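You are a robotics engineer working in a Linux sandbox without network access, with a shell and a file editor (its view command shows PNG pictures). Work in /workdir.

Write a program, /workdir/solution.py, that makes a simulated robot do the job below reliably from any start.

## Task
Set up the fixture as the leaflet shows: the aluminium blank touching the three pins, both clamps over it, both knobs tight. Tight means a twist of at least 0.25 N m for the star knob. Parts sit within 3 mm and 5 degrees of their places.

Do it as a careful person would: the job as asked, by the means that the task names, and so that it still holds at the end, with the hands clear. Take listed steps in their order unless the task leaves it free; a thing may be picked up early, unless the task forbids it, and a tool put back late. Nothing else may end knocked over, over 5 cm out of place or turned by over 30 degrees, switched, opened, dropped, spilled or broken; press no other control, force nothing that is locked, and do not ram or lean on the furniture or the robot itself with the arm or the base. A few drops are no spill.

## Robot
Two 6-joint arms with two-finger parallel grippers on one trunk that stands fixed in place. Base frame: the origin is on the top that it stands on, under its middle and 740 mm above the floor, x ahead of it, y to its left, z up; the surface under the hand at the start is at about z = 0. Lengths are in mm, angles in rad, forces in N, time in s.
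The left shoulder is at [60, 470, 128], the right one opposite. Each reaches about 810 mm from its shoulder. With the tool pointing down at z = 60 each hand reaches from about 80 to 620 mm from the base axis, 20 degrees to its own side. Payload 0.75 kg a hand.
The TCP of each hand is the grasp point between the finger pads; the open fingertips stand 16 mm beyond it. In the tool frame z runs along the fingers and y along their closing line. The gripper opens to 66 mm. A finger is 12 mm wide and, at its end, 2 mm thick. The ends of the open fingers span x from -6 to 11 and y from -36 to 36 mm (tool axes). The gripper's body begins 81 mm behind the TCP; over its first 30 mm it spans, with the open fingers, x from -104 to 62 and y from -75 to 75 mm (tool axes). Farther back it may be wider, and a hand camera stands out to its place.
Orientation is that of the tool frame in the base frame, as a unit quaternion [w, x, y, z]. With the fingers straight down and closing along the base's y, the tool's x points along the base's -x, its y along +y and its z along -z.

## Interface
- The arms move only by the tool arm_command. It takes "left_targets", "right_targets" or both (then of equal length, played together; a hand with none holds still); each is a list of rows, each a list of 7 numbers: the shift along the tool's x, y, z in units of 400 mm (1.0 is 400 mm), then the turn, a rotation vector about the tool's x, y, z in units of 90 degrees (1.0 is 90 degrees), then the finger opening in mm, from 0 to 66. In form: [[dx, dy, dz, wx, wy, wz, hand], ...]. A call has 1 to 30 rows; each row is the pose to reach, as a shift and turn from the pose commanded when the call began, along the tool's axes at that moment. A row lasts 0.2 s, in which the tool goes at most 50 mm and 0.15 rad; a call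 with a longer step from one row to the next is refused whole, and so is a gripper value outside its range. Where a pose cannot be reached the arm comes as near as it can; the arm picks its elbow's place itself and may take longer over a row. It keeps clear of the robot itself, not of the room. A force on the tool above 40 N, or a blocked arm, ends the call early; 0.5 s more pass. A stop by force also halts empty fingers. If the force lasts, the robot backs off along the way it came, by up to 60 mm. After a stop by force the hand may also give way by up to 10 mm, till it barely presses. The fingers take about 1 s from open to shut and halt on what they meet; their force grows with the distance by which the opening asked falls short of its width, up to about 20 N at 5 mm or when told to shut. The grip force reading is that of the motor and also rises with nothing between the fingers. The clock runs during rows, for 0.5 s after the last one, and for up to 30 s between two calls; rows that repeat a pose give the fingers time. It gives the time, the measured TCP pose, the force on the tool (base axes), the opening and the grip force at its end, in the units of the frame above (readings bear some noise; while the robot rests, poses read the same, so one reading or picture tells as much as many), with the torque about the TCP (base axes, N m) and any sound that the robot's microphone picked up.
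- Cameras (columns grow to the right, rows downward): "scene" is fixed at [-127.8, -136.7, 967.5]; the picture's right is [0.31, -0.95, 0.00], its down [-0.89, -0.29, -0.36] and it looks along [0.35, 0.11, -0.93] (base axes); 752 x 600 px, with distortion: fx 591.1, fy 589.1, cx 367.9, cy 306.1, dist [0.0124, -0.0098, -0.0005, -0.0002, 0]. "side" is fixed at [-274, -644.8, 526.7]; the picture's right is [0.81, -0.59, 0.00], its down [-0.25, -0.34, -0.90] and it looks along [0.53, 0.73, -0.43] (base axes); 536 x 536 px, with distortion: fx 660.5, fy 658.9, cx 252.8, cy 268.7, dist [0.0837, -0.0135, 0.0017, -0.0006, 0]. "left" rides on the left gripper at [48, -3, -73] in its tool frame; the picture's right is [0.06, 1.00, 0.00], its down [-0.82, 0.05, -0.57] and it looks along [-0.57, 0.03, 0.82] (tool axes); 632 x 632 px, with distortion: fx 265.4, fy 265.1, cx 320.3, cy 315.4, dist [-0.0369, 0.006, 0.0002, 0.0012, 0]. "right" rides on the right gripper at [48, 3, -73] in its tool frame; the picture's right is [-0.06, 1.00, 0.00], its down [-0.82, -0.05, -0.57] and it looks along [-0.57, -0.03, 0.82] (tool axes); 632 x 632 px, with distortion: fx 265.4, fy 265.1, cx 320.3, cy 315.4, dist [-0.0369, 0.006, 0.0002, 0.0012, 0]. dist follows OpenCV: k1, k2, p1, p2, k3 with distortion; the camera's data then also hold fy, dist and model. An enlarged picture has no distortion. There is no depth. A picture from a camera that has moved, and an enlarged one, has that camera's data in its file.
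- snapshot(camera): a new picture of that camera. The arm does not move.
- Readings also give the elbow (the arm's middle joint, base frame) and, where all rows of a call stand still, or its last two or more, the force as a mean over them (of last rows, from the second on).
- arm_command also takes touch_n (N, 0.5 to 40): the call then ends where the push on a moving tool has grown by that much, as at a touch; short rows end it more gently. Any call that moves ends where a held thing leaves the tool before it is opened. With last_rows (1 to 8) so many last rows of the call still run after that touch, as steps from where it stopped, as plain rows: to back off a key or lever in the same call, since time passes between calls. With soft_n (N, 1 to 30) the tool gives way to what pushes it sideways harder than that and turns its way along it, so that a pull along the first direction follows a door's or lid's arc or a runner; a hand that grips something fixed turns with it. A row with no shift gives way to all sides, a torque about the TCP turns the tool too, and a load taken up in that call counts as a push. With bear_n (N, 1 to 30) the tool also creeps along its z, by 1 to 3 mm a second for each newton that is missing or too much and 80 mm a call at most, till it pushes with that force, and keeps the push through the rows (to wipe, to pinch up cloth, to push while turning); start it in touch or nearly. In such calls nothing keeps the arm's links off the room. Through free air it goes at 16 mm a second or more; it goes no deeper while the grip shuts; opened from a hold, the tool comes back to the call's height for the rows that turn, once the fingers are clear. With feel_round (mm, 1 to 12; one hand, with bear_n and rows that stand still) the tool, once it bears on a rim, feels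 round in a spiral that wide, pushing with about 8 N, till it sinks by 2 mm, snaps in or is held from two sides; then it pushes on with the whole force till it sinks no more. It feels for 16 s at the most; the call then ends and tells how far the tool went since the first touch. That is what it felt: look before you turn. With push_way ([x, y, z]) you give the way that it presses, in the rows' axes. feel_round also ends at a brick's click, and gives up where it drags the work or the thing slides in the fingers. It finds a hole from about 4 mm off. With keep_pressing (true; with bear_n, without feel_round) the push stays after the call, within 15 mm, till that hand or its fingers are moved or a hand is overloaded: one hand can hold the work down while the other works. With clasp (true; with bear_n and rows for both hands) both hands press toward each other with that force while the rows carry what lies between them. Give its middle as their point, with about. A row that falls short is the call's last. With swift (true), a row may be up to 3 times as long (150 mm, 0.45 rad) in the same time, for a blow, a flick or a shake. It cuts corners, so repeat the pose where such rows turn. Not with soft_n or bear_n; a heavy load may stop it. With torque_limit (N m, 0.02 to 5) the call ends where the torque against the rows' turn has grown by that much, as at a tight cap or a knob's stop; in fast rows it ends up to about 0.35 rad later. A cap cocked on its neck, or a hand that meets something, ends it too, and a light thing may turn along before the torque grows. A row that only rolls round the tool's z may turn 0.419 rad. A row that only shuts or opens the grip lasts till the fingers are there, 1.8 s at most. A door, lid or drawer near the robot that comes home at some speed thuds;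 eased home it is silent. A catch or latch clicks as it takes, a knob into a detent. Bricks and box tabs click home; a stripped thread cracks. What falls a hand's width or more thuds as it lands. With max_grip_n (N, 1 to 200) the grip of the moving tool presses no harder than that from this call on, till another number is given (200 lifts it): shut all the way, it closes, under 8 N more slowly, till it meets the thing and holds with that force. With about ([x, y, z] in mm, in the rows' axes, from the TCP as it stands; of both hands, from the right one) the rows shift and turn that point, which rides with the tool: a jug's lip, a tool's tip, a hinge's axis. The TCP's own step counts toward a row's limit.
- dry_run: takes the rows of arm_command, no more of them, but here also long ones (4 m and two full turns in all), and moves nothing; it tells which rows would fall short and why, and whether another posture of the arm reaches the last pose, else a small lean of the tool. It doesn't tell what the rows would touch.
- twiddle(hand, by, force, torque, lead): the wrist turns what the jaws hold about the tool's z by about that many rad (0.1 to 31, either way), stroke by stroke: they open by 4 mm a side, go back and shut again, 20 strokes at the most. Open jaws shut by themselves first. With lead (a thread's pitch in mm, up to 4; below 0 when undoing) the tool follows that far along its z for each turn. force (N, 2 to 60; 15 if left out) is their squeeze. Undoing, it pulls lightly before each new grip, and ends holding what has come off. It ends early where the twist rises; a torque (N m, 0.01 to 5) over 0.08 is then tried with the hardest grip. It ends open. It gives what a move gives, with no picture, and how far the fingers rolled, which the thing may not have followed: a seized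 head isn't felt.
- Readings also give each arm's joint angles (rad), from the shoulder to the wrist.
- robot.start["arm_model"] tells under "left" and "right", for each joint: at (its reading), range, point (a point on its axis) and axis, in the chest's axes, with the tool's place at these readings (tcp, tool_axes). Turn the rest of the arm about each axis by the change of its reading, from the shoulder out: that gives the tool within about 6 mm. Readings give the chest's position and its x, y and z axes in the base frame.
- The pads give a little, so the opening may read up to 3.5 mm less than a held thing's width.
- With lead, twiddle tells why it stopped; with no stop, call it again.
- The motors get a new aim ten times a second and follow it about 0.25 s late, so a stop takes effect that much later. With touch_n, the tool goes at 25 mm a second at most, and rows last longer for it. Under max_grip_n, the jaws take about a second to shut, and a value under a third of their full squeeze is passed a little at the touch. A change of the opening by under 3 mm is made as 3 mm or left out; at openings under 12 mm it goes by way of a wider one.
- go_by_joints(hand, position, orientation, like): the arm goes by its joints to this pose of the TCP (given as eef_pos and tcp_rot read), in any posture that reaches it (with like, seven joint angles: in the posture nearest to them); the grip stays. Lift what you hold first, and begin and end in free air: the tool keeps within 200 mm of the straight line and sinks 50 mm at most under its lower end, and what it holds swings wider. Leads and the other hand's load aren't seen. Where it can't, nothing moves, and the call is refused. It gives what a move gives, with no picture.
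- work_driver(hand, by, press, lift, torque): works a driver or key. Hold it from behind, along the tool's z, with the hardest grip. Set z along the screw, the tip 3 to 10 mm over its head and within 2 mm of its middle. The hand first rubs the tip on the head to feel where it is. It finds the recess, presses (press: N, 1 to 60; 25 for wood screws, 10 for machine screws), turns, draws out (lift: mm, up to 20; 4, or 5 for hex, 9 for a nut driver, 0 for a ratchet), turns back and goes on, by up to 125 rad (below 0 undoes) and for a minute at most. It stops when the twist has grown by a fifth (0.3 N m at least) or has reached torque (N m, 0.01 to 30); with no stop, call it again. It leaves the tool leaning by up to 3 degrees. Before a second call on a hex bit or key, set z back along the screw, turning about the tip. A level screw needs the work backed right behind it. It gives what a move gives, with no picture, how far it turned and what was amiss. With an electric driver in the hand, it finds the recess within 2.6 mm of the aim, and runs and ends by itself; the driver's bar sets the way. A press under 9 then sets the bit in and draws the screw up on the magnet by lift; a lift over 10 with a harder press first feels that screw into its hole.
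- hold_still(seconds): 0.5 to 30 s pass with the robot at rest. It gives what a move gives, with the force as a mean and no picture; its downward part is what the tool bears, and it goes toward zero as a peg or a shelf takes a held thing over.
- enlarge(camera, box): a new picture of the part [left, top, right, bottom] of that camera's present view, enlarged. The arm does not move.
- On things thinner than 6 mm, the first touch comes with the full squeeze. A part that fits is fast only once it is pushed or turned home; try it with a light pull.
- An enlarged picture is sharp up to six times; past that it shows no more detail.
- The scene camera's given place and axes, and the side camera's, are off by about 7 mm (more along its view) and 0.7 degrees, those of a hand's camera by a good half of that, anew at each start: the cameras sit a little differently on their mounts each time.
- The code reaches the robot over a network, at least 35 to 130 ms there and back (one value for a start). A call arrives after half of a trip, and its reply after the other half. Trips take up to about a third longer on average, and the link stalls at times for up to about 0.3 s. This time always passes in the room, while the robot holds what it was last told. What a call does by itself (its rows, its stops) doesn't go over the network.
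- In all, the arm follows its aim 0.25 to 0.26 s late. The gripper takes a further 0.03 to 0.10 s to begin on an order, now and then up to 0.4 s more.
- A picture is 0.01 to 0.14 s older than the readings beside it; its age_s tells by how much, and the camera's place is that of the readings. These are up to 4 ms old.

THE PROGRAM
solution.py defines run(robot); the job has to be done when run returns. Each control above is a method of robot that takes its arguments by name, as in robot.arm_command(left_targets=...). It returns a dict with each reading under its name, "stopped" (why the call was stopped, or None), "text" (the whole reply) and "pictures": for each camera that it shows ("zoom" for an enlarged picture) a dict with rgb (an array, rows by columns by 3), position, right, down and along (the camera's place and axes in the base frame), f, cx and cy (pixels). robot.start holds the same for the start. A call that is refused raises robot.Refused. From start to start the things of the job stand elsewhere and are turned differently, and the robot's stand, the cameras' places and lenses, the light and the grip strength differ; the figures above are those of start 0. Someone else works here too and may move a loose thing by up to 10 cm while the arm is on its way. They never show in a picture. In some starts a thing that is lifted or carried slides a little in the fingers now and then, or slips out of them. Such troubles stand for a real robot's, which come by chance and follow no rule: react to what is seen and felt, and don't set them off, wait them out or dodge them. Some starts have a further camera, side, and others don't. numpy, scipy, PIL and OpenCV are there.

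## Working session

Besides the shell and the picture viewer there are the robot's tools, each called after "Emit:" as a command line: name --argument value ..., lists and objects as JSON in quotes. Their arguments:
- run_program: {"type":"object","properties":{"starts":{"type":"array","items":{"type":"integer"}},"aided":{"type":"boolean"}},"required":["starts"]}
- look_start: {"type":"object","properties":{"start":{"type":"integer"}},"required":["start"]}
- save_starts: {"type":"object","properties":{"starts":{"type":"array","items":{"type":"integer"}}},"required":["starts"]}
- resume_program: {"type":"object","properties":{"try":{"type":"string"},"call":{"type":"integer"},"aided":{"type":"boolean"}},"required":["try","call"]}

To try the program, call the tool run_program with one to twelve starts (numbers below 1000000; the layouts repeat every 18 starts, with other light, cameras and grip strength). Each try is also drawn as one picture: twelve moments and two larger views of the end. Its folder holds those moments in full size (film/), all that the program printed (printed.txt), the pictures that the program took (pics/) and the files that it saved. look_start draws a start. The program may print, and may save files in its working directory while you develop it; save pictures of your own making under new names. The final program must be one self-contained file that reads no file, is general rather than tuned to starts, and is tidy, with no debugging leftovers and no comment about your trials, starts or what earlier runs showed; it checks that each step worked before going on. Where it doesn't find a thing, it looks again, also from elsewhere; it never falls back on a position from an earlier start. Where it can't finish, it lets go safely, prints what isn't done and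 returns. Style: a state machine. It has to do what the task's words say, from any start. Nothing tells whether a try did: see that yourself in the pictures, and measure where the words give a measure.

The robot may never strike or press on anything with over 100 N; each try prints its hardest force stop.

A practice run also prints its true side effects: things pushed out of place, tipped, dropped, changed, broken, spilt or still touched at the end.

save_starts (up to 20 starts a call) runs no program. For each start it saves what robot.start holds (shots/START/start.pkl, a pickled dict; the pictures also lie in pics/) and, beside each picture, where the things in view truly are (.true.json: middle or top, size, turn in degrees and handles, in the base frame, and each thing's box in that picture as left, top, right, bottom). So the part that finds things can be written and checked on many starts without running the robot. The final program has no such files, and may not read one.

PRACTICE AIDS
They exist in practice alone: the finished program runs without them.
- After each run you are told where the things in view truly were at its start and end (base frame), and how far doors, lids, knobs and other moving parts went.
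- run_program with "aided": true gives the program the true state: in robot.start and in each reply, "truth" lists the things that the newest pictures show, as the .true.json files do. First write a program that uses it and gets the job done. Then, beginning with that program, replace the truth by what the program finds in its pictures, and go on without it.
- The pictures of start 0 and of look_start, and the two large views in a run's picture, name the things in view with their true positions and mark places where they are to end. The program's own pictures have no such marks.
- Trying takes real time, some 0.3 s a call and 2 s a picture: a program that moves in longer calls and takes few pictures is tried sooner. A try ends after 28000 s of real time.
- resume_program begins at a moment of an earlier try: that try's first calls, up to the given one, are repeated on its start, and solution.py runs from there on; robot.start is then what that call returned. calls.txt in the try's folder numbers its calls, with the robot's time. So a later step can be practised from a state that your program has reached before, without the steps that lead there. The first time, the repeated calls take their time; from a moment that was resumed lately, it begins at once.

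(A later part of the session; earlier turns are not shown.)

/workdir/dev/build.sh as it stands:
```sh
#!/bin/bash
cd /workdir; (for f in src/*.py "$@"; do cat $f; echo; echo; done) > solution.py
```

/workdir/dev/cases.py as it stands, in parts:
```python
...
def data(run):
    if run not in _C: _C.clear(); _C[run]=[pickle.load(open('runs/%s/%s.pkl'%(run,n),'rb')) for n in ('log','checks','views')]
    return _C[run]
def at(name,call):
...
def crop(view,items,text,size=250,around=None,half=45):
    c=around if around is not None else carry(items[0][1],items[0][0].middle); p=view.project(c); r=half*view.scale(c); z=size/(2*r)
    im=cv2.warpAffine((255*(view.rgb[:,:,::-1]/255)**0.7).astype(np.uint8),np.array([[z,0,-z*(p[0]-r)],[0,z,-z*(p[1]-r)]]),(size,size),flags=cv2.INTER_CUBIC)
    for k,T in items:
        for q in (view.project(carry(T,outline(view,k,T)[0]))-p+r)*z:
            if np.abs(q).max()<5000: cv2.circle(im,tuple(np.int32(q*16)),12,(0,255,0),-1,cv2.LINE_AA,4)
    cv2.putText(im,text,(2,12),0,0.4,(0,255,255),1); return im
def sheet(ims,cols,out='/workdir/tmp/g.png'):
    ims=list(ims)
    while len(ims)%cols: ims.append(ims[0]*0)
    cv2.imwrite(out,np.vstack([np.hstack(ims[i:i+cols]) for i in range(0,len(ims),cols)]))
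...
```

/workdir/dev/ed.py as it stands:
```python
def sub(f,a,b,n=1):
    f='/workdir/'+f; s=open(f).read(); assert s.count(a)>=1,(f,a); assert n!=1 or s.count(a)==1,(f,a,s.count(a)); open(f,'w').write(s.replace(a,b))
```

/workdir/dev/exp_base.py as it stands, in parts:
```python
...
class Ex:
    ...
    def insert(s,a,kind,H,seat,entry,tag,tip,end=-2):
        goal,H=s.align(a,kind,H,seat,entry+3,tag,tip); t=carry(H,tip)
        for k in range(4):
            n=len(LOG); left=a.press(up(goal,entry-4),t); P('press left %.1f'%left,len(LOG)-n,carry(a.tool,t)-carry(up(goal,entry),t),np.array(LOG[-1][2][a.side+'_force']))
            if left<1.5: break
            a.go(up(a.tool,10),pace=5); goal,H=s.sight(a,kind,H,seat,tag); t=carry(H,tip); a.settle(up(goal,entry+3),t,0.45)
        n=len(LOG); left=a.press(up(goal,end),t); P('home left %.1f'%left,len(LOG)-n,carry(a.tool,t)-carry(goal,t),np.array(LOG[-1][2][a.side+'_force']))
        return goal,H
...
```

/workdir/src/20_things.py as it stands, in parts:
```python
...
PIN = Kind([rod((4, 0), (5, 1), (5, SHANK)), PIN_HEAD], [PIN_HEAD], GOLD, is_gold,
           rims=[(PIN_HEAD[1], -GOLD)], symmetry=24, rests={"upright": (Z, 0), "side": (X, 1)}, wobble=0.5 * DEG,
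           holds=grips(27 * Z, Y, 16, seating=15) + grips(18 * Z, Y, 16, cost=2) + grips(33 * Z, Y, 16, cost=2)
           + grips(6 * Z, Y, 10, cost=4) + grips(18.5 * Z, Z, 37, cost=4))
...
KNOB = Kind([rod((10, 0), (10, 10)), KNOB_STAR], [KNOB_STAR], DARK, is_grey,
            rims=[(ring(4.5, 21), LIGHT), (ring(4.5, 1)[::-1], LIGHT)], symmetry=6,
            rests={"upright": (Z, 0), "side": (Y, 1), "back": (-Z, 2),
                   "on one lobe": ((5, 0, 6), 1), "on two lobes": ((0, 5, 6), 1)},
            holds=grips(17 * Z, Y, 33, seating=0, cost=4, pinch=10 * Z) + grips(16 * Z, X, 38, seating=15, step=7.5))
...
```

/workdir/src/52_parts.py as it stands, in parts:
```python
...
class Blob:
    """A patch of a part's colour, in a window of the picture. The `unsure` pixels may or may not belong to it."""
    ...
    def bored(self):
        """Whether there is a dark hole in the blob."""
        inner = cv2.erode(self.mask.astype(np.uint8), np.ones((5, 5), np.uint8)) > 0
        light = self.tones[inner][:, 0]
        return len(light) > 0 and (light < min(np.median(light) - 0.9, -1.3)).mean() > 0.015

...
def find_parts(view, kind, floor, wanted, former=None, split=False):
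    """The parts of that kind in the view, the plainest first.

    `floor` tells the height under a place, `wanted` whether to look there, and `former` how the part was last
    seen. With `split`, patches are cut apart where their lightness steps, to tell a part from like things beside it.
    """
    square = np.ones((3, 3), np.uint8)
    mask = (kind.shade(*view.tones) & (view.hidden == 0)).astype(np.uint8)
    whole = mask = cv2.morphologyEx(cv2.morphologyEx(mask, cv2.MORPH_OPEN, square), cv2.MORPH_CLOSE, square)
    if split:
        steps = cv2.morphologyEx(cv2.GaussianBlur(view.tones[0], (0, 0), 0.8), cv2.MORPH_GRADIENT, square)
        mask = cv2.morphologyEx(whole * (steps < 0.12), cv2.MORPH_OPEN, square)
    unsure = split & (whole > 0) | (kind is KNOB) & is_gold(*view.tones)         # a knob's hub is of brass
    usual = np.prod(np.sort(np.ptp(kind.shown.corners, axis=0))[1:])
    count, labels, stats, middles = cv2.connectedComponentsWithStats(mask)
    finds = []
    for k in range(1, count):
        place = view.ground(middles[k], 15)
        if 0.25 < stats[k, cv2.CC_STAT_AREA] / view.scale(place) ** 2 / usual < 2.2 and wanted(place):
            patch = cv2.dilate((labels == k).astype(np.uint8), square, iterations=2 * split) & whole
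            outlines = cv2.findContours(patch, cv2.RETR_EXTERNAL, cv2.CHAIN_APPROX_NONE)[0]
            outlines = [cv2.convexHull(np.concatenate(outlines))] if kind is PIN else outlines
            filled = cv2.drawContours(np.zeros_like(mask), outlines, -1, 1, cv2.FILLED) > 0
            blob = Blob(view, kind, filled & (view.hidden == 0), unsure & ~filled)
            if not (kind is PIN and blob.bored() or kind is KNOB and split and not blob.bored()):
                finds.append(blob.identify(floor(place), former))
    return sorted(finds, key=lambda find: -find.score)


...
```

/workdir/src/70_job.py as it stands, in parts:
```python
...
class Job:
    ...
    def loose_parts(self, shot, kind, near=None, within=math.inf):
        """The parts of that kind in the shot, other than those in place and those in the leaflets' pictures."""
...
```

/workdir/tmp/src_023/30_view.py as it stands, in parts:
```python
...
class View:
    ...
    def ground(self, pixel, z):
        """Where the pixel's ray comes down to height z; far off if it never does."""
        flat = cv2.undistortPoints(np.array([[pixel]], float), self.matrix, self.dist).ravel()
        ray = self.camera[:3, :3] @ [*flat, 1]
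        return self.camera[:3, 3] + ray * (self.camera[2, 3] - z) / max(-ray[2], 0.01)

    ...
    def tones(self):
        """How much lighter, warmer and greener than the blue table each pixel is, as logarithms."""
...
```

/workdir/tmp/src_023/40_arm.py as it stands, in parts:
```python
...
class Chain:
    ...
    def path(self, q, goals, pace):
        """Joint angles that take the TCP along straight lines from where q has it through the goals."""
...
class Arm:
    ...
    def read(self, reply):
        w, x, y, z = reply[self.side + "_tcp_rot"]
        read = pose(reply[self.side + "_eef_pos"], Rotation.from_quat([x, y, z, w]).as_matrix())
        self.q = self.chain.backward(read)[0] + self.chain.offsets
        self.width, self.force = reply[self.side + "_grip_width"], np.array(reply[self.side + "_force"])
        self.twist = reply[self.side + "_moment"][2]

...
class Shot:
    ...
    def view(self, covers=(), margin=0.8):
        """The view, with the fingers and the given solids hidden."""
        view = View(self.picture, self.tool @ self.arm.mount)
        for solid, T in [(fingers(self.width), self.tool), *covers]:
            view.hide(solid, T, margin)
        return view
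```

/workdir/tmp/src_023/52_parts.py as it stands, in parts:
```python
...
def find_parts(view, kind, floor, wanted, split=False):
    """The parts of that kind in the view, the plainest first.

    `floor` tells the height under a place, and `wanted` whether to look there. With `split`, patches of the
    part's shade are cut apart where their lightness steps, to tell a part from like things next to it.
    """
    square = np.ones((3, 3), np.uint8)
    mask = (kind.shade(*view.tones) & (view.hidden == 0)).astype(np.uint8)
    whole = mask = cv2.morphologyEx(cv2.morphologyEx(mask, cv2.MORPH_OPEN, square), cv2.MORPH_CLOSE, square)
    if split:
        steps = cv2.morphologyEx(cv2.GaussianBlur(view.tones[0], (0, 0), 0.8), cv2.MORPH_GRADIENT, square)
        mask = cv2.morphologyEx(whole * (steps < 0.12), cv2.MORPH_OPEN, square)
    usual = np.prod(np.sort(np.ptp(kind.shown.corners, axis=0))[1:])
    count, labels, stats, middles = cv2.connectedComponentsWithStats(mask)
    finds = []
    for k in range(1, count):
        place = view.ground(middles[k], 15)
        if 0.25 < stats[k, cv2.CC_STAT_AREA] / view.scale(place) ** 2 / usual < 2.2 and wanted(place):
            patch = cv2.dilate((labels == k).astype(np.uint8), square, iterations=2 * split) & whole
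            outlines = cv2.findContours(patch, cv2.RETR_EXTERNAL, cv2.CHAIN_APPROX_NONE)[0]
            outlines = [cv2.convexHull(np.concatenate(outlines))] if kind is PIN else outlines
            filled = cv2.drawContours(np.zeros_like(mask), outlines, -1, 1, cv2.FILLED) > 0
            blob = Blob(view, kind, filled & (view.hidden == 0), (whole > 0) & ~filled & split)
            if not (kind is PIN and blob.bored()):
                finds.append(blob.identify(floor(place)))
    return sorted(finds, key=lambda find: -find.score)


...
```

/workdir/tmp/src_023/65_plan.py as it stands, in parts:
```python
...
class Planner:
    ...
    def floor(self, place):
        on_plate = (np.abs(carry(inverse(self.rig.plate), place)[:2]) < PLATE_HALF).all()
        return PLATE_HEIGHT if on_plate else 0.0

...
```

```bash
cd /workdir && cat tmp/c1.py; echo ------; cat tmp/c2.py; echo ------; cat tmp/c4.py; echo -----; cat dev/cases.py; echo -----; cat dev/drops.py; echo ----; cat dev/trace.py
```

```text
exec(open('/workdir/dev/cases.py').read())
ims=[]
for a in sys.argv[1:]:
    name,call=a.split(':'); J,s,v=at(name,int(call)); k=KINDS[v['kind']]; t=time.time()
    F=J.loose_parts(s,k,v['near'],v['within']); print(a,brief(F),'%.1fs'%(time.time()-t))
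    ims.append(crop(s.view(),[(k,f.pose) for f in F[:1]],a,around=None if F else v['near']))
sheet(ims,6)
------
exec(open('/workdir/dev/cases.py').read())
_r=Blob.refine; ALL=[]
def refine(self,rest,T,sigma,floor):
    f=_r(self,rest,T,sigma,floor); f.edge=FITS[-1][3].score; f.m=self.match(f.pose); f.pr=sigma is PROPPED; ALL.append(f); return f
Blob.refine=refine
ims=[]
for a in sys.argv[1:]:
    name,call=a.split(':'); J,s,v=at(name,int(call)); k=KINDS[v['kind']]; ALL.clear()
    F=J.loose_parts(s,k,v['near'],v['within']); seen=[]; 
    for f in sorted(ALL,key=lambda f:-f.score):
        if any(g.rest==f.rest and length(g.place-f.place)<12 for g in seen): continue
        seen.append(f)
    print(a,[(f.rest[:4],*np.round(f.place).astype(int).tolist(),'%.2f m%.2f e%.2f'%(f.score,f.m,f.edge)) for f in seen[:4]])
    for f in (seen+seen*4)[:4]: ims.append(crop(s.view(),[(k,f.pose)],a+' '+f.rest[:4],190,half=35))
sheet(ims,8)
------
# regression: re-run all finds of a kind in these runs, and compare the best score with the logged one
exec(open('/workdir/dev/cases.py').read())
import re
kind=sys.argv[1]; ims=[]; S=[]; t=time.time()
for d in sorted(sum([glob.glob('runs/%s*'%p) for p in sys.argv[2:]],[])):
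    if not os.path.exists(d+'/views.pkl'): continue
    run=d[5:]; V=[v for v in data(run)[2] if v['kind']==kind]; lines=[l for l in open(d+'/out.txt') if ' parts '+kind in l]
    for v,l in zip(V,lines):
        old=eval(l[l.index('[',5):]); J,s,_=at(run,v['call'] if v['near'] is not None else v['call']+1)
        if v['near'] is None:
            s.picture=list(_unpack(LOG[v['shot']['index']][2])['pictures'].values())[0]; s.picture['_t']=0; s.arm=[a for a in J.arms if a.side==v['shot']['side']][0]; s.q=s.arm.chain.backward(v['shot']['tool'])[0]; s.width=v['shot']['width']
        F=[f for f in J.loose_parts(s,KINDS[kind],v['near'],v['within'] or math.inf) if f.score>0.4]
        for f in F:
            o=[o for o in old if length(np.array(o[1:3])-f.place[:2])<14]; S.append((f.score,o[0][4] if o else 0))
            if (not o and f.score>0.55) or o and max(o[0][4],f.score)>0.6 and (abs(o[0][4]-f.score)>0.1 or o[0][0]!=f.rest or abs(o[0][3]-f.place[2])>3): ims.append(crop(s.view(),[(f.kind,f.pose)],'%s:%d %s %.2f<%.2f'%(run[1:3]+run[9:],v['call'],f.rest[:4],f.score,o[0][4] if o else 0),170,half=f.kind.radius+12))
        for o in old:
            if o[4]>0.6 and not any(length(np.array(o[1:3])-f.place[:2])<14 for f in F): print('lost',run,v['call'],o)
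print(len(S),len(ims),'t %d'%(time.time()-t))
if ims: sheet(ims[:45],9,'/workdir/tmp/g_%s.png'%kind)
-----
# exec'd helper: at(run,call) restores the job as it was at that picture and gives (J, shot, view record)
import sys, os, glob, pickle, shutil, time
os.chdir('/workdir'); SRC=os.environ.get('SRC','src')
exec(compile(''.join(open(f).read()+'\n\n' for f in sorted(glob.glob(SRC+'/*.py'))+['dev/trace.py']),'lib','exec'))
def P(*a): pass
def note(*a,**k): pass
np.set_printoptions(precision=2,suppress=True,linewidth=170)
KINDS={v:k for k,v in NAMES.items()}
class Fake:
    class Refused(Exception): pass
    def dry_run(s,**k): return {'text':''}
_C={}
def data(run):
    if run not in _C: _C.clear(); _C[run]=[pickle.load(open('runs/%s/%s.pkl'%(run,n),'rb')) for n in ('log','checks','views')]
    return _C[run]
def at(name,call):
    global JOB
    run=name if 'start' in name else name.replace('_','_start'); L,C,V=data(run); LOG[:]=L
    _,state,blob=[c for c in C if c[0]<call][-1]; rec=Rec(Fake()); rec.start=_unpack(L[0][2]); J=Job(rec)
    u=_In(io.BytesIO(zlib.decompress(blob))); u.robot=rec; J.__dict__.update(u.load()); J.terrain.robot=Terrain(J.arms).robot; J.terrain.build(J.fixture()); JOB=J
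    i=call
    while L[i][0]!='snapshot': i-=1
    side=L[i][1]['camera']; arm=[a for a in J.arms if a.side==side][0]; arm.read([l[2] for l in L[:i] if l[0]=='arm_command'][-1])
    s=Shot.__new__(Shot); s.arm,s.q,s.width=arm,arm.q,arm.width; s.picture={**_unpack(L[i][2])['pictures'][side],'_t':i}
    return J,s,([v for v in V if v['call']==call] or [None])[0]
def crop(view,items,text,size=250,around=None,half=45):
    c=around if around is not None else carry(items[0][1],items[0][0].middle); p=view.project(c); r=half*view.scale(c); z=size/(2*r)
    im=cv2.warpAffine((255*(view.rgb[:,:,::-1]/255)**0.7).astype(np.uint8),np.array([[z,0,-z*(p[0]-r)],[0,z,-z*(p[1]-r)]]),(size,size),flags=cv2.INTER_CUBIC)
    for k,T in items:
        for q in (view.project(carry(T,outline(view,k,T)[0]))-p+r)*z:
            if np.abs(q).max()<5000: cv2.circle(im,tuple(np.int32(q*16)),12,(0,255,0),-1,cv2.LINE_AA,4)
    cv2.putText(im,text,(2,12),0,0.4,(0,255,255),1); return im
def sheet(ims,cols,out='/workdir/tmp/g.png'):
    ims=list(ims)
    while len(ims)%cols: ims.append(ims[0]*0)
    cv2.imwrite(out,np.vstack([np.hstack(ims[i:i+cols]) for i in range(0,len(ims),cols)]))
def brief(F,n=3): return [(f.rest,*np.round(f.place).astype(int).tolist(),round(float(f.score),2),f.floor) for f in F[:n]]
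-----
# ---- development only: lets parts fall during the carry, to practise the recovery
DROP_P={PIN:0.2,BLANK:0.45,CLAMP:0.35,KNOB:0.6}; DROPPED=set(); CARRY=[False]; RNG=[None]
_travel=Job.travel
def _travel2(self,goal):
    if RNG[0] is None: RNG[0]=np.random.default_rng(int(np.asarray(self.robot.start['pictures']['left']['rgb']).sum())%100000)
    key=self.step
    CARRY[0]=self.held is not None and key not in DROPPED and self.plan.direct
    if CARRY[0]: DROPPED.add(key); CARRY[0]=RNG[0].random()<DROP_P[key.kind]
    try: return _travel(self,goal)
    finally: CARRY[0]=False
Job.travel=_travel2
_send=Arm.send
def _send2(self,commands,**o):
    if not CARRY[0] or len(commands)<10: return _send(self,commands,**o)
    over=[k for k in range(1,len(commands)-4) if (np.abs(carry(inverse(JOB.rig.plate),self.chain.forward(commands[k+2])[:3,3])[:2])<PLATE_HALF+15).all()]
    if not over: return _send(self,commands,**o)
    CARRY[0]=False; k=int(RNG[0].choice(over[:max(1,len(over)*2//3)]))+2
    kw=self.rows(commands[:min(k,27)+1]+[commands[min(k,27)]]*3); rows=kw[self.side+'_targets']
    for r in rows[-3:]: r[6]=min(66,self.width+8)
    self.read(self.robot.arm_command(**kw)); self.grip(0)
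    P('!! DROPPED at',carry(inverse(JOB.rig.plate),self.tool[:3,3]),'row',k,'of',len(commands))
    raise Stopped('dropped on purpose')
Arm.send=_send2
----
# ---- development tracing
import pickle, time as _time, traceback as _tb
np.set_printoptions(precision=1,suppress=True,linewidth=200)
LOG=[]; REPLAY=None; KEEP=True
def P(*a):
    with open('out.txt','a') as f: print('[%d]'%(len(LOG)-1),*a,file=f)
def deg(s): s=np.array(s,float); s[3:]/=DEG; return s
def _pack(r):
    if not r.get('pictures'): return r
    return {**r,'pictures':{k:{**p,'rgb':cv2.imencode('.png',np.asarray(p['rgb']))[1].tobytes()} for k,p in r['pictures'].items()}}
def _unpack(r):
    if not r.get('pictures'): return r
    return {**r,'pictures':{k:{**p,'rgb':cv2.imdecode(np.frombuffer(p['rgb'],np.uint8),1)} for k,p in r['pictures'].items()}}
class Rec:
    def __init__(s,r):
        s._r=r; s.Refused=r.Refused
        if not LOG: s.start=r.start; LOG.append(('start',{},_pack(s.start)))
    def __getattr__(s,n):
        def g(**kw):
            try: r=getattr(s._r,n)(**kw)
            except s.Refused as e: LOG.append(('refused',kw,{})); raise
            LOG.append((n,kw,_pack(r) if n=='snapshot' else {**r,'pictures':{}}))
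            if n=='snapshot':
                for p in r['pictures'].values(): p['_t']=len(LOG)-1
            if r.get('stopped'): P('STOPPED',r['stopped'][:110])
            if n=='dry_run' and 'fall short' in r['text']: P('dry',r['text'][:150].replace('\n',' '))
            if n=='arm_command' and 'out of reach' in r['text']: P('SHORT',r['text'][r['text'].index('out of reach'):][:160].replace('\n',' '))
            return r
        return g
import io, zlib
CHECKS=[]
class _Out(pickle.Pickler):
    def persistent_id(s,o):
        if isinstance(o,type) and globals().get(o.__name__) is o and o.__name__!='Rotation': return ('name',o.__name__)
        if isinstance(o,Rec): return ('robot',0)
        if isinstance(o,Kind): return ('name',NAMES[o].upper())
        if isinstance(o,Step): return ('step',STEPS.index(o))
        if isinstance(o,dict) and '_t' in o: return ('pic',o['_t'])
        if isinstance(o,np.ndarray) and o.dtype==np.float32 and o.size>1e5: return ('none',0)
class _In(pickle.Unpickler):
    def persistent_load(s,p):
        k,v=p
        if k=='pic': return {**list(_unpack(LOG[v][2])['pictures'].values())[0],'_t':v}
        return globals()[v] if k=='name' else s.robot if k=='robot' else STEPS[v] if k=='step' else None
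def checkpoint(job,name):
    f=io.BytesIO(); _Out(f).dump({**job.__dict__,'trouble':None}); CHECKS.append((len(LOG)-1,name,zlib.compress(f.getvalue(),1)))
def restore(robot,folder,call,name=None):
    LOG[:]=pickle.load(open('/workdir/runs/%s/log.pkl'%folder,'rb'))[:call+1]
    _,name,data=[c for c in pickle.load(open('/workdir/runs/%s/checks.pkl'%folder,'rb')) if c[0]==call and name in (None,c[1])][0]
    rec=Rec(robot); rec.start=_unpack(LOG[0][2]); job=Job(rec)
    u=_In(io.BytesIO(zlib.decompress(data))); u.robot=rec; job.__dict__.update(u.load())
    job.terrain.robot=Terrain(job.arms).robot
    if job.rig.plate is not None: job.terrain.build(job.fixture())
    def first(): del job.survey; return State[name.upper()]
    job.survey=first
    return job
NAMES={PIN:'pin',BLANK:'blank',CLAMP:'clamp',KNOB:'knob',PLATE:'plate'}
def note(view,items,name,zoom=1.3):
    im=(255*(view.rgb[:,:,::-1]/255)**0.75).astype(np.uint8)
    im=cv2.resize(im,None,fx=zoom,fy=zoom,interpolation=cv2.INTER_CUBIC)
    for k,T in items:
        for p in (view.project(carry(T,outline(view,k,T)[0]))+0.5)*zoom-0.5:
            if np.abs(p).max()<5000: cv2.circle(im,tuple(np.int32(p*16)),11,(0,255,0),-1,cv2.LINE_AA,4)
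    cv2.imwrite('n%04d_%s.jpg'%(len(LOG)-1,name),im[:int(im.shape[0]*0.7)])
def wrap_method(cls,name,after):
    f=getattr(cls,name)
    def g(self,*a,**k):
        n=len(LOG); r=f(self,*a,**k); after(self,r,len(LOG)-n,*a,**k); return r
    setattr(cls,name,g)
def _state(name):
    f=getattr(Job,name)
    def g(self):
        t=[l[2]['time_s'] for l in LOG[-30:] if 'time_s' in l[2]]
        P('==',name.upper(),self.step.name if self.step else '',self.arm.side,'t=%d'%(t[-1] if t else 0))
        checkpoint(self,name)
        try: return f(self)
        except Exception as e: P('!!',type(e).__name__,str(e)[:150]); raise
    setattr(Job,name,g)
for _s in State:
    if _s is not State.DONE: _state(_s.name.lower())
def _parts(self,r,n,shot,kind,near=None,within=None):
    P(' parts',NAMES[kind],[(f.rest,*np.round(f.place).astype(int).tolist(),round(float(f.score),2),f.floor) for f in r if f.score>0.4][:4])
    if near is not None: note(shot.view(),[(kind,f.pose) for f in r[:2]],'find')
    VIEWS.append(dict(call=len(LOG)-1,shot=_shot(shot),kind=NAMES[kind],near=near,within=within,plate=self.rig.plate,done={s.name:T for s,T in self.done.items()}))
VIEWS=[]
def _shot(shot): return dict(index=shot.picture['_t'],side=shot.arm.side,tool=shot.tool,mount=shot.arm.mount,width=shot.width)
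wrap_method(Job,'loose_parts',_parts)
_fit=fit; FITS=[]
def fit(view,kind,start,*a,**k):
    r=_fit(view,kind,start,*a,**k); FITS[:]=[f for f in FITS[-30:] if f[0] is view]+[(view,kind,start,r)]; return r
def _load(self,r,n,shot):
    view,kind,start,seen=([f for f in FITS if f[3].pose is self.held] or FITS[:1])[-1]
    P(' load %.2f'%seen.score if r else ' !! load unseen',deg(step_between(start,seen.pose)),'vs plan',deg(step_between(self.plan.grip.held,seen.pose)),'w',shot.width); note(view,[(kind,seen.pose)],'load')
wrap_method(Job,'sight_load',_load)
def _seated(self,r,n,shot,step,seat):
    view,kind,start,seen=max(FITS[-6:],key=lambda f:f[3].matched()) if step.kind is KNOB else FITS[-1]
    P(' seated',step.name,'%.2f'%seen.score,'share %.2f'%coloured_share(view,kind,seen.pose,is_red if kind is KNOB else kind.shade),deg(step_between(start,seen.pose)),'z %.1f'%(r[2,3] if r is not None else 0),None if r is None else step.sits_well(seat,r)); note(view,[(kind,seen.pose)],'seated_'+NAMES[kind])
wrap_method(Job,'sight_seated',_seated)
_sp=Rig.see_plate
def _see_plate(self,arm,seen):
    P(' plate %.2f'%seen.score,seen.count,deg(step_between(self.plate,seen.pose)) if self.plate is not None else seen.pose[:3,3]); _sp(self,arm,seen)
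Rig.see_plate=_see_plate
wrap_method(Job,'sight_plate',lambda self,r,n,*a:r is None and P(' no plate'))
wrap_method(Rig,'see_fingers',lambda self,r,n,*a:P(' fingers',r))
wrap_method(Arm,'press',lambda self,r,n,goal,tip=PINCH,**k:P(' press',n,carry(self.tool,tip)-carry(goal,tip),'strain %.1f'%self.strain,'F',self.force))
wrap_method(Arm,'settle',lambda self,r,n,goal,tip=PINCH,within=0:P(' settle',n,carry(self.tool,tip)-carry(goal,tip)))
wrap_method(Arm,'roll',lambda self,r,n,angle,**k:P(' roll %.2f -> %.2f twist %.2f w %.1f'%(angle,self.q[5],self.twist,self.width),self.force))
def _plan(self,r,n,*a):
    global LASTFIND; LASTFIND=a[1]
    if r: P(' plan',r.arm.side,'direct' if r.direct else 'relay','w',r.grip.width,'o',r.opening,'c',r.grip.cost,'tilt %d'%(angle_between(r.goal[:3,2],-Z)/DEG),'at',r.goal[:3,3],'q',r.arm.chain.backward(r.goal)[0],'effort %.1f'%self.effort(r.arm,r.goal,r.opening))
wrap_method(Planner,'grasp',_plan)
wrap_method(Planner,'route',lambda self,r,n,arm,goal,load:len(load) and P(' route',np.array([T[:3,3] for T in r[::2]]).round().astype(int).tolist()))
wrap_method(Planner,'put_down',lambda self,r,n,*a:P(' put down',None if r is None else (r[:3,3],r[2,:3])))
def _map(self,r,n):
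    t=self.terrain; cv2.imwrite('map%04d.png'%len(LOG),np.dstack([np.clip(t.firm[2]+40,0,255),np.clip(t.loose[2]+40,0,255),np.clip(t.loose[2]+40,0,255)])[::-1,::-1].astype(np.uint8))
wrap_method(Job,'map_survey',_map)
def run(robot):
    global JOB
    t0=_time.process_time()
    try: JOB=restore(robot,*REPLAY) if REPLAY else Job(Rec(robot)); JOB.run()
    except Exception: P(_tb.format_exc())
    P('cpu %.0f'%(_time.process_time()-t0)); pickle.dump(LOG,open('log.pkl','wb')); pickle.dump(VIEWS,open('views.pkl','wb')); pickle.dump(CHECKS,open('checks.pkl','wb'))
```

```bash
cd /workdir && python3 tmp/c1.py 024_17:493 024_15:704 024_10:644; cat tmp/pc.py; grep -h 'DROPPED' runs/024*/out.txt; python3 tmp/pc.py tmp/a.png 3 520 024_17:493 024_15:704 024_10:644
```

```text
024_17:493 [('on two lobes', 265, 6, 53, 0.41, 35.0)] 0.6s
024_15:704 [] 0.1s
024_10:644 [('upright', 282, -11, 51, 0.51, 35.0), ('on two lobes', 360, 23, 35, 0.35, 16.0)] 1.0s
# python3 tmp/pc.py out cols size run:call[:o] ... : the raw picture of that call (or its overlay), top part
import sys,pickle,cv2,numpy as np,glob
out,cols,size=sys.argv[1],int(sys.argv[2]),int(sys.argv[3]); ims=[]; C={}
for a in sys.argv[4:]:
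    p=a.split(':'); run=glob.glob('/workdir/runs/%s_start%s'%tuple(p[0].split('_')))[0]; c=int(p[1])
    if len(p)>2: im=cv2.imread(sorted(glob.glob(run+'/n%04d*'%c))[0])
    else:
        if run not in C: C={run:pickle.load(open(run+'/log.pkl','rb'))}
        L=C[run]
        while L[c][0]!='snapshot': c-=1
        im=cv2.imdecode(np.frombuffer(list(L[c][2]['pictures'].values())[0]['rgb'],np.uint8),1)[:442,:,::-1]; im=(255*(im/255)**0.75).astype(np.uint8)
    im=cv2.resize(im,(size,int(size*0.7)),interpolation=cv2.INTER_CUBIC); cv2.putText(im,a,(3,15),0,0.5,(0,255,255),1); ims.append(im)
while len(ims)%cols: ims.append(ims[0]*0)
cv2.imwrite(out,np.vstack([np.hstack(ims[i:i+cols]) for i in range(0,len(ims),cols)]))
[111] !! DROPPED at [ 57.5 -41.8  58.5] row 21 of 31
[231] !! DROPPED at [ 42.2 -25.9  95.3] row 19 of 29
[314] !! DROPPED at [-78.3 -32.5  77.8] row 14 of 25
[638] !! DROPPED at [63.2 51.  80.7] row 19 of 27
[211] !! DROPPED at [-56.1  27.2  72.1] row 25 of 31
[285] !! DROPPED at [ 11.7 -58.6  84.2] row 12 of 21
[492] !! DROPPED at [30.1 80.9 86.2] row 21 of 31
[166] !! DROPPED at [-82.9  68.   56.5] row 18 of 31
[288] !! DROPPED at [ 39.7 -29.1  99. ] row 22 of 31
[482] !! DROPPED at [-34.2 -85.1  75.4] row 8 of 17
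[311] !! DROPPED at [ 48.9 -82.3  51.1] row 12 of 31
[390] !! DROPPED at [76.4 87.6 44.1] row 23 of 31
[102] !! DROPPED at [-5.3 61.3 62.2] row 16 of 22
[696] !! DROPPED at [ 2.3 29.2 66.2] row 17 of 29
[220] !! DROPPED at [-60.1  53.2  75.3] row 24 of 31
[487] !! DROPPED at [13.7  5.1 74.4] row 14 of 23
[110] !! DROPPED at [-46.7  81.2  61.9] row 25 of 31
[307] !! DROPPED at [-104.8   72.6   73.6] row 26 of 31
[557] !! DROPPED at [-117.1   12.7   50.9] row 8 of 26
[64] !! DROPPED at [-72.9  80.   60.3] row 20 of 27
[276] !! DROPPED at [-103.8  -27.9   57.2] row 16 of 25
[890] !! DROPPED at [111.7  51.6  68.4] row 24 of 31
[217] !! DROPPED at [41.7 81.1 72.6] row 15 of 28
[444] !! DROPPED at [ 51.8 -78.6  51. ] row 21 of 31
```

View /workdir/tmp/a.png

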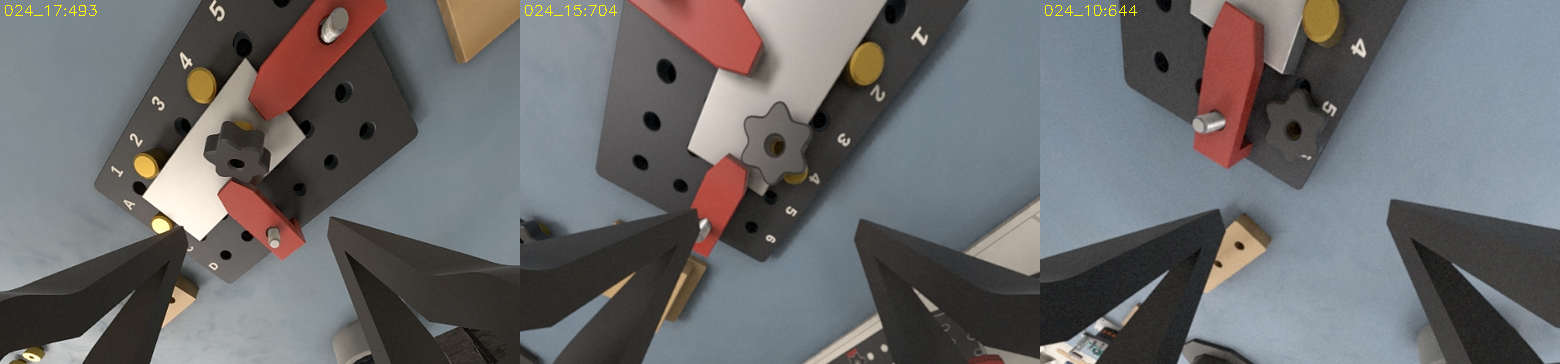

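```bash
cd /workdir && python3 - <<'E'
import sys; sys.path.insert(0,'dev')
from ed import sub
sub('src/52_parts.py',"if not (kind is PIN and blob.bored() or kind is KNOB and split and not blob.bored()):","if not (kind is PIN and blob.bored()):")
E
python3 tmp/c2.py 024_17:493 024_15:704 024_10:644; grep -h 'parts knob' runs/024_start1[01257]/out.txt | wc -l; for s in 10 11 12 15 17; do echo == $s; grep -E 'DROPPED|!!' runs/024_start$s/out.txt | tail -n 8; done
```

```text
024_17:493 [('on t', 303, -51, 53, '0.70 m0.81 e0.77'), ('upri', 303, -51, 52, '0.62 m0.81 e0.84'), ('on o', 303, -51, 52, '0.59 m0.81 e0.85'), ('side', 303, -51, 52, '0.59 m0.87 e0.28')]
024_15:704 [('upri', 316, 43, 51, '0.67 m0.83 e0.52'), ('back', 315, 43, 42, '0.60 m0.82 e0.43'), ('on t', 316, 44, 53, '0.59 m0.83 e0.38'), ('on o', 316, 43, 54, '0.59 m0.81 e0.40')]
024_10:644 [('on t', 322, -30, 35, '0.55 m0.77 e0.40'), ('on o', 324, -30, 35, '0.54 m0.75 e0.41'), ('back', 325, -26, 22, '0.52 m0.78 e0.26'), ('on t', 316, -33, 54, '0.51 m0.73 e0.37')]
144
== 10
[111] !! DROPPED at [ 57.5 -41.8  58.5] row 21 of 31
[111] !! Stopped dropped on purpose
[231] !! DROPPED at [ 42.2 -25.9  95.3] row 19 of 29
[231] !! Stopped dropped on purpose
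[314] !! DROPPED at [-78.3 -32.5  77.8] row 14 of 25
[314] !! Stopped dropped on purpose
[638] !! DROPPED at [63.2 51.  80.7] row 19 of 27
[638] !! Stopped dropped on purpose
== 11
[211] !! DROPPED at [-56.1  27.2  72.1] row 25 of 31
[211] !! Stopped dropped on purpose
[285] !! DROPPED at [ 11.7 -58.6  84.2] row 12 of 21
[285] !! Stopped dropped on purpose
[334] !! Trouble the fingers did not close on the part
[492] !! DROPPED at [30.1 80.9 86.2] row 21 of 31
[492] !! Stopped dropped on purpose
== 12
[535] !! Trouble the part is not seen in the fingers
[539] !! Trouble the part is not seen in the fingers
[544] !! Trouble the part is not seen in the fingers
[549] !! Trouble the part is not seen in the fingers
[553] !! Trouble the part is not seen in the fingers
[558] !! Trouble the part is not seen in the fingers
[562] !! Trouble the part is not seen in the fingers
[567] !! Trouble the part is not seen in the fingers
== 15
[751] !! Trouble the part is not seen in the fingers
[755] !! Trouble the part is not seen in the fingers
[759] !! Trouble the part is not seen in the fingers
[763] !! Trouble the part is not seen in the fingers
[767] !! Trouble the part is not seen in the fingers
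[771] !! Trouble the part is not seen in the fingers
[775] !! Trouble the part is not seen in the fingers
[779] !! Trouble the part is not seen in the fingers
== 17
[220] !! DROPPED at [-60.1  53.2  75.3] row 24 of 31
[220] !! Stopped dropped on purpose
[401] !! Stopped stopped in row 15 (right hand): the held thing left the tool; the commanded pose is now the measured one
[487] !! DROPPED at [13.7  5.1 74.4] row 14 of 23
[487] !! Stopped dropped on purpose
```

```bash
cd /workdir && cat > tmp/c5.py <<'E'
exec(open('/workdir/dev/cases.py').read())
_i=Blob.identify; OUT=[]
def identify(self,floor,former):
    f=_i(self,floor,former)
    inner = cv2.erode(self.mask.astype(np.uint8), np.ones((5, 5), np.uint8)) > 0
    l=self.tones[inner][:,0]
    f.info=(np.median(l),np.percentile(l,1.5)) if len(l) else (0,0)
    return f
Blob.identify=identify
_r=Blob.refine
def refine(self,rest,T,sigma,floor):
    f=_r(self,rest,T,sigma,floor); f.edge=FITS[-1][3].score; return f
Blob.refine=refine
ims=[]
for s in sys.argv[1:]:
    run='024_start'+s
    for v in [v for v in data(run)[2] if v['kind']=='knob' and v['near'] is not None]:
        J,sh,_=at(run,v['call'])
        for f in J.loose_parts(sh,KNOB,v['near'],v['within']):
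            if f.score>0.5 and J.planner.floor(f.place)>0:
                ims.append(crop(sh.view(),[(KNOB,f.pose)],'%s:%d %.2f e%.2f %.1f/%.1f'%(s,v['call'],f.score,f.edge,*f.info),190,half=35))
print(len(ims)); sheet(ims[:40],8)
E
python3 tmp/c5.py 10 11 15 17
```

```text
5
```

View /workdir/tmp/g.png

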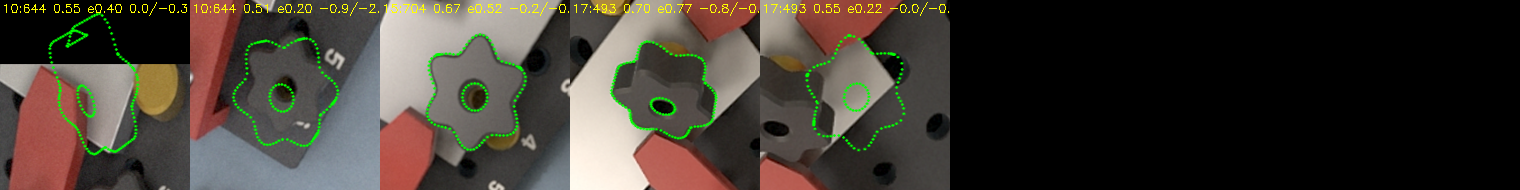

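```bash
cd /workdir && python3 - <<'E'
import sys; sys.path.insert(0,'dev')
from ed import sub
sub('src/52_parts.py',"if not (kind is PIN and blob.bored()):","if not (kind is PIN and blob.bored() or kind is KNOB and split and not blob.bored()):")
sub('src/52_parts.py','''        inner = cv2.erode(self.mask.astype(np.uint8), np.ones((5, 5), np.uint8)) > 0
        light = self.tones[inner][:, 0]
''','''        hull = cv2.convexHull(np.argwhere(self.mask)[:, ::-1].astype(np.int32))
        inner = cv2.erode(cv2.fillConvexPoly(np.zeros(self.mask.shape, np.uint8), hull, 1), np.ones((5, 5), np.uint8))
        light = self.tones[inner > 0][:, 0]
''')
E
python3 tmp/c1.py 024_17:493 024_15:704 024_10:644; python3 - <<'E'
exec(open('/workdir/dev/cases.py').read())
_b=Blob.bored
def bored(self):
    hull = cv2.convexHull(np.argwhere(self.mask)[:, ::-1].astype(np.int32))
    inner = cv2.erode(cv2.fillConvexPoly(np.zeros(self.mask.shape, np.uint8), hull, 1), np.ones((5, 5), np.uint8))
    l = self.tones[inner > 0][:, 0]
    print('  ',self.view.ground(self.middle,45).round(),len(l),np.percentile(l,[0.5,1.5,3,50]).round(2)); return _b(self)
Blob.bored=bored
for a in '024_17:493 024_15:704 024_10:644'.split():
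    name,call=a.split(':'); J,s,v=at(name,int(call)); print(a); J.loose_parts(s,KNOB,v['near'],v['within'])
E
```

```text
024_17:493 [('on two lobes', 303, -51, 53, 0.7, 35.0), ('on two lobes', 265, 6, 53, 0.41, 35.0)] 1.1s
024_15:704 [('upright', 316, 43, 51, 0.67, 35.0)] 0.6s
024_10:644 [('upright', 282, -11, 51, 0.51, 35.0), ('side', 284, -49, 33, 0.43, 16.0), ('on two lobes', 360, 23, 35, 0.35, 16.0)] 1.5s
024_17:493
   [325. -64.  45.] 3022 [-1.29 -1.25 -1.14  0.2 ]
   [291. -74.  45.] 1384 [-1.49 -0.88 -0.29 -0.04]
   [303. -46.  45.] 2208 [-2.86 -2.79 -2.63 -0.78]
   [262.   8.  45.] 3639 [-2.76 -2.65 -2.24 -0.35]
024_15:704
   [308.  82.  45.] 16340 [-0.86 -0.76 -0.65  0.34]
   [312.  44.  45.] 4507 [-2.07 -1.92 -1.61 -0.31]
024_10:644
   [354.  16.  45.] 10566 [-2.89 -2.7  -2.48 -0.99]
   [316. -33.  45.] 3927 [-1.15 -1.11 -1.06 -0.07]
   [287. -49.  45.] 9983 [-2.91 -2.28 -1.88 -1.09]
   [281.  -6.  45.] 6219 [-2.78 -2.44 -2.05 -0.88]
```

```bash
cd /workdir && (python3 tmp/c4.py knob 022 023 > tmp/r_knob.txt 2>&1 &  python3 tmp/c4.py pin 022 023 > tmp/r_pin.txt 2>&1; wait); cat tmp/r_knob.txt tmp/r_pin.txt; python3 - <<'E'
import cv2,numpy as np
ims=[cv2.imread('/workdir/tmp/g_%s.png'%k) for k in ('knob','pin','clamp')]
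w=max(i.shape[1] for i in ims)
cv2.imwrite('/workdir/tmp/a.png',np.vstack([np.pad(i,((0,0),(0,w-i.shape[1]),(0,0))) for i in ims]))
E
```

```text
248 6 t 183
lost 022_start29 63 ('side', 326, 205, 8, 0.84, 0.0)
lost 022_start33 39 ('upright', 431, 194, 25, 0.89, 0.0)
lost 022_start33 39 ('upright', 431, 195, 25, 0.68, 0.0)
lost 023_start41 101 ('upright', 258, 140, 25, 0.85, 0.0)
lost 023_start49 39 ('side', 161, 196, 8, 0.86, 0.0)
lost 023_start68 39 ('upright', 324, 367, 25, 0.62, 0.0)
317 6 t 110
```

View /workdir/tmp/a.png

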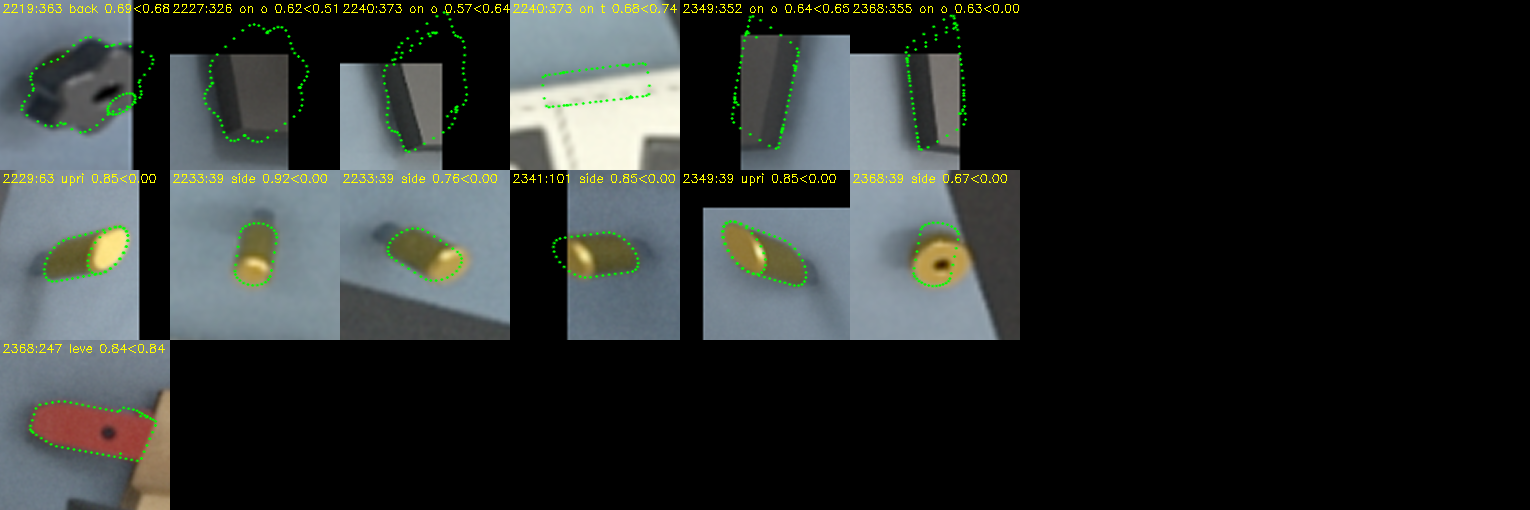

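```bash
cd /workdir && for a in 022_start29:63 022_start33:39 023_start41:101 023_start49:39 023_start68:39; do r=${a%:*}; c=${a#*:}; echo == $a; grep -F "[$c]" runs/$r/out.txt | cut -c1-170 | head -n 12; done
```

```text
== 022_start29:63
[63]  plate 0.87 621 [ 0.3  0.7  0.5  0.3 -0.5 -0. ]
[63] == NEXT  left t=101
[63] == LOCATE pin in A2 left t=101
[63]  parts pin []
[63]  parts pin [('upright', 385, 220, 25, 0.85, 0.0), ('side', 326, 205, 8, 0.84, 0.0)]
[63]  parts pin [('side', 332, 199, 8, 0.89, 0.0), ('upright', 169, 86, 25, 0.76, 0.0)]
[63]  parts pin [('side', 171, 97, 8, 0.78, 0.0)]
[63]  parts pin []
[63]  parts pin []
[63]  parts pin [('upright', 386, 214, 24, 0.94, 0.0), ('upright', 327, 182, 24, 0.91, 0.0)]
[63]  parts pin [('upright', 385, 218, 25, 0.79, 0.0), ('upright', 327, 186, 25, 0.78, 0.0)]
[63]  parts pin [('upright', 325, 185, 25, 0.79, 0.0), ('upright', 167, 88, 25, 0.63, 0.0), ('side', 335, 483, 8, 0.52, 0.0)]
== 022_start33:39
[39]  plate 0.83 618 [-0.2 -0.7  0.3  0.2  0.1 -0.1]
[39] == NEXT  left t=73
[39] == LOCATE pin in A2 left t=73
[39]  parts pin [('upright', 431, 194, 25, 0.94, 0.0), ('upright', 204, 378, 25, 0.89, 0.0)]
[39]  parts pin [('upright', 432, 194, 25, 0.77, 0.0)]
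[39]  parts pin [('upright', 431, 194, 25, 0.89, 0.0), ('upright', 142, 230, 24, 0.89, 0.0), ('upright', 205, 376, 25, 0.87, 0.0)]
[39]  parts pin [('upright', 205, 376, 24, 0.82, 0.0)]
[39]  parts pin [('upright', 431, 195, 25, 0.68, 0.0)]
[39]  parts pin []
[39]  parts pin []
[39]  parts pin []
== 023_start41:101
[101]  plate 0.86 642 [-0.7 -1.4  0.6  0.2  0.5 -0.2]
[101] == NEXT  left t=188
[101] == LOCATE pin in A2 left t=188
[101]  parts pin [('upright', 258, 141, 24, 0.87, 0.0), ('upright', 278, 199, 25, 0.71, 0.0), ('upright', 249, 236, 25, 0.66, 0.0), ('upright', 287, 433, 25, 0.56, 0.0)]
[101]  parts pin [('side', 287, 449, 8, 0.43, 0.0)]
[101]  parts pin [('upright', 280, 196, 25, 0.88, 0.0), ('upright', 250, 234, 25, 0.77, 0.0), ('side', 291, 513, 8, 0.73, 0.0), ('upright', 271, 370, 25, 0.6, 0.0)]
[101]  parts pin [('upright', 279, 199, 25, 0.91, 0.0), ('upright', 249, 237, 25, 0.9, 0.0), ('upright', 258, 140, 25, 0.85, 0.0)]
[101]  parts pin [('side', 257, 155, 8, 0.89, 0.0)]
[101]  parts pin []
[101]  parts pin [('upright', 258, 140, 25, 0.91, 0.0)]
[101]  parts pin []
== 023_start49:39
[39]  no plate
[39] == NEXT  left t=68
[39] == LOCATE pin in A2 left t=68
[39]  parts pin [('upright', 424, 205, 25, 0.87, 0.0), ('upright', 404, 140, 25, 0.85, 0.0), ('upright', 166, 217, 25, 0.78, 0.0), ('upright', 329, 374, 25, 0.51, 0.0)]
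[39]  parts pin [('upright', 405, 139, 25, 0.83, 0.0), ('upright', 424, 205, 25, 0.7, 0.0), ('side', 345, 438, 27, 0.54, 19.0)]
[39]  parts pin [('side', 438, 203, 8, 0.86, 0.0), ('side', 417, 135, 8, 0.83, 0.0), ('upright', 165, 217, 25, 0.64, 0.0)]
[39]  parts pin [('upright', 404, 131, 25, 0.92, 0.0), ('side', 161, 196, 8, 0.86, 0.0), ('side', 434, 183, 8, 0.75, 0.0)]
[39]  parts pin [('side', 419, 159, 8, 0.94, 0.0), ('side', 439, 229, 8, 0.83, 0.0)]
[39]  parts pin []
[39]  parts pin []
[39]  parts pin []
== 023_start68:39
[39]  plate 0.90 614 [-0.8  0.1  0.3  0.1  0.1 -0. ]
[39] == NEXT  left t=74
[39] == LOCATE pin in A2 left t=74
[39]  parts pin [('upright', 188, 177, 24, 0.72, 0.0)]
[39]  parts pin [('upright', 468, 46, 25, 0.98, 0.0)]
[39]  parts pin [('upright', 77, -54, 24, 0.98, 0.0), ('upright', 189, 175, 25, 0.88, 0.0), ('upright', 324, 367, 25, 0.62, 0.0)]
[39]  parts pin [('upright', 188, 176, 25, 0.86, 0.0)]
[39]  parts pin []
[39]  parts pin [('side', 470, 56, 8, 0.88, 0.0)]
[39]  parts pin [('upright', 74, -51, 25, 0.78, 0.0)]
[39]  parts pin []
```

```bash
cd /workdir && dev/build.sh dev/trace.py && python3 -c "import ast;ast.parse(open('solution.py').read())" && rm -rf tmp/src_025 && cp -r src tmp/src_025
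```

```text
(no output)
```

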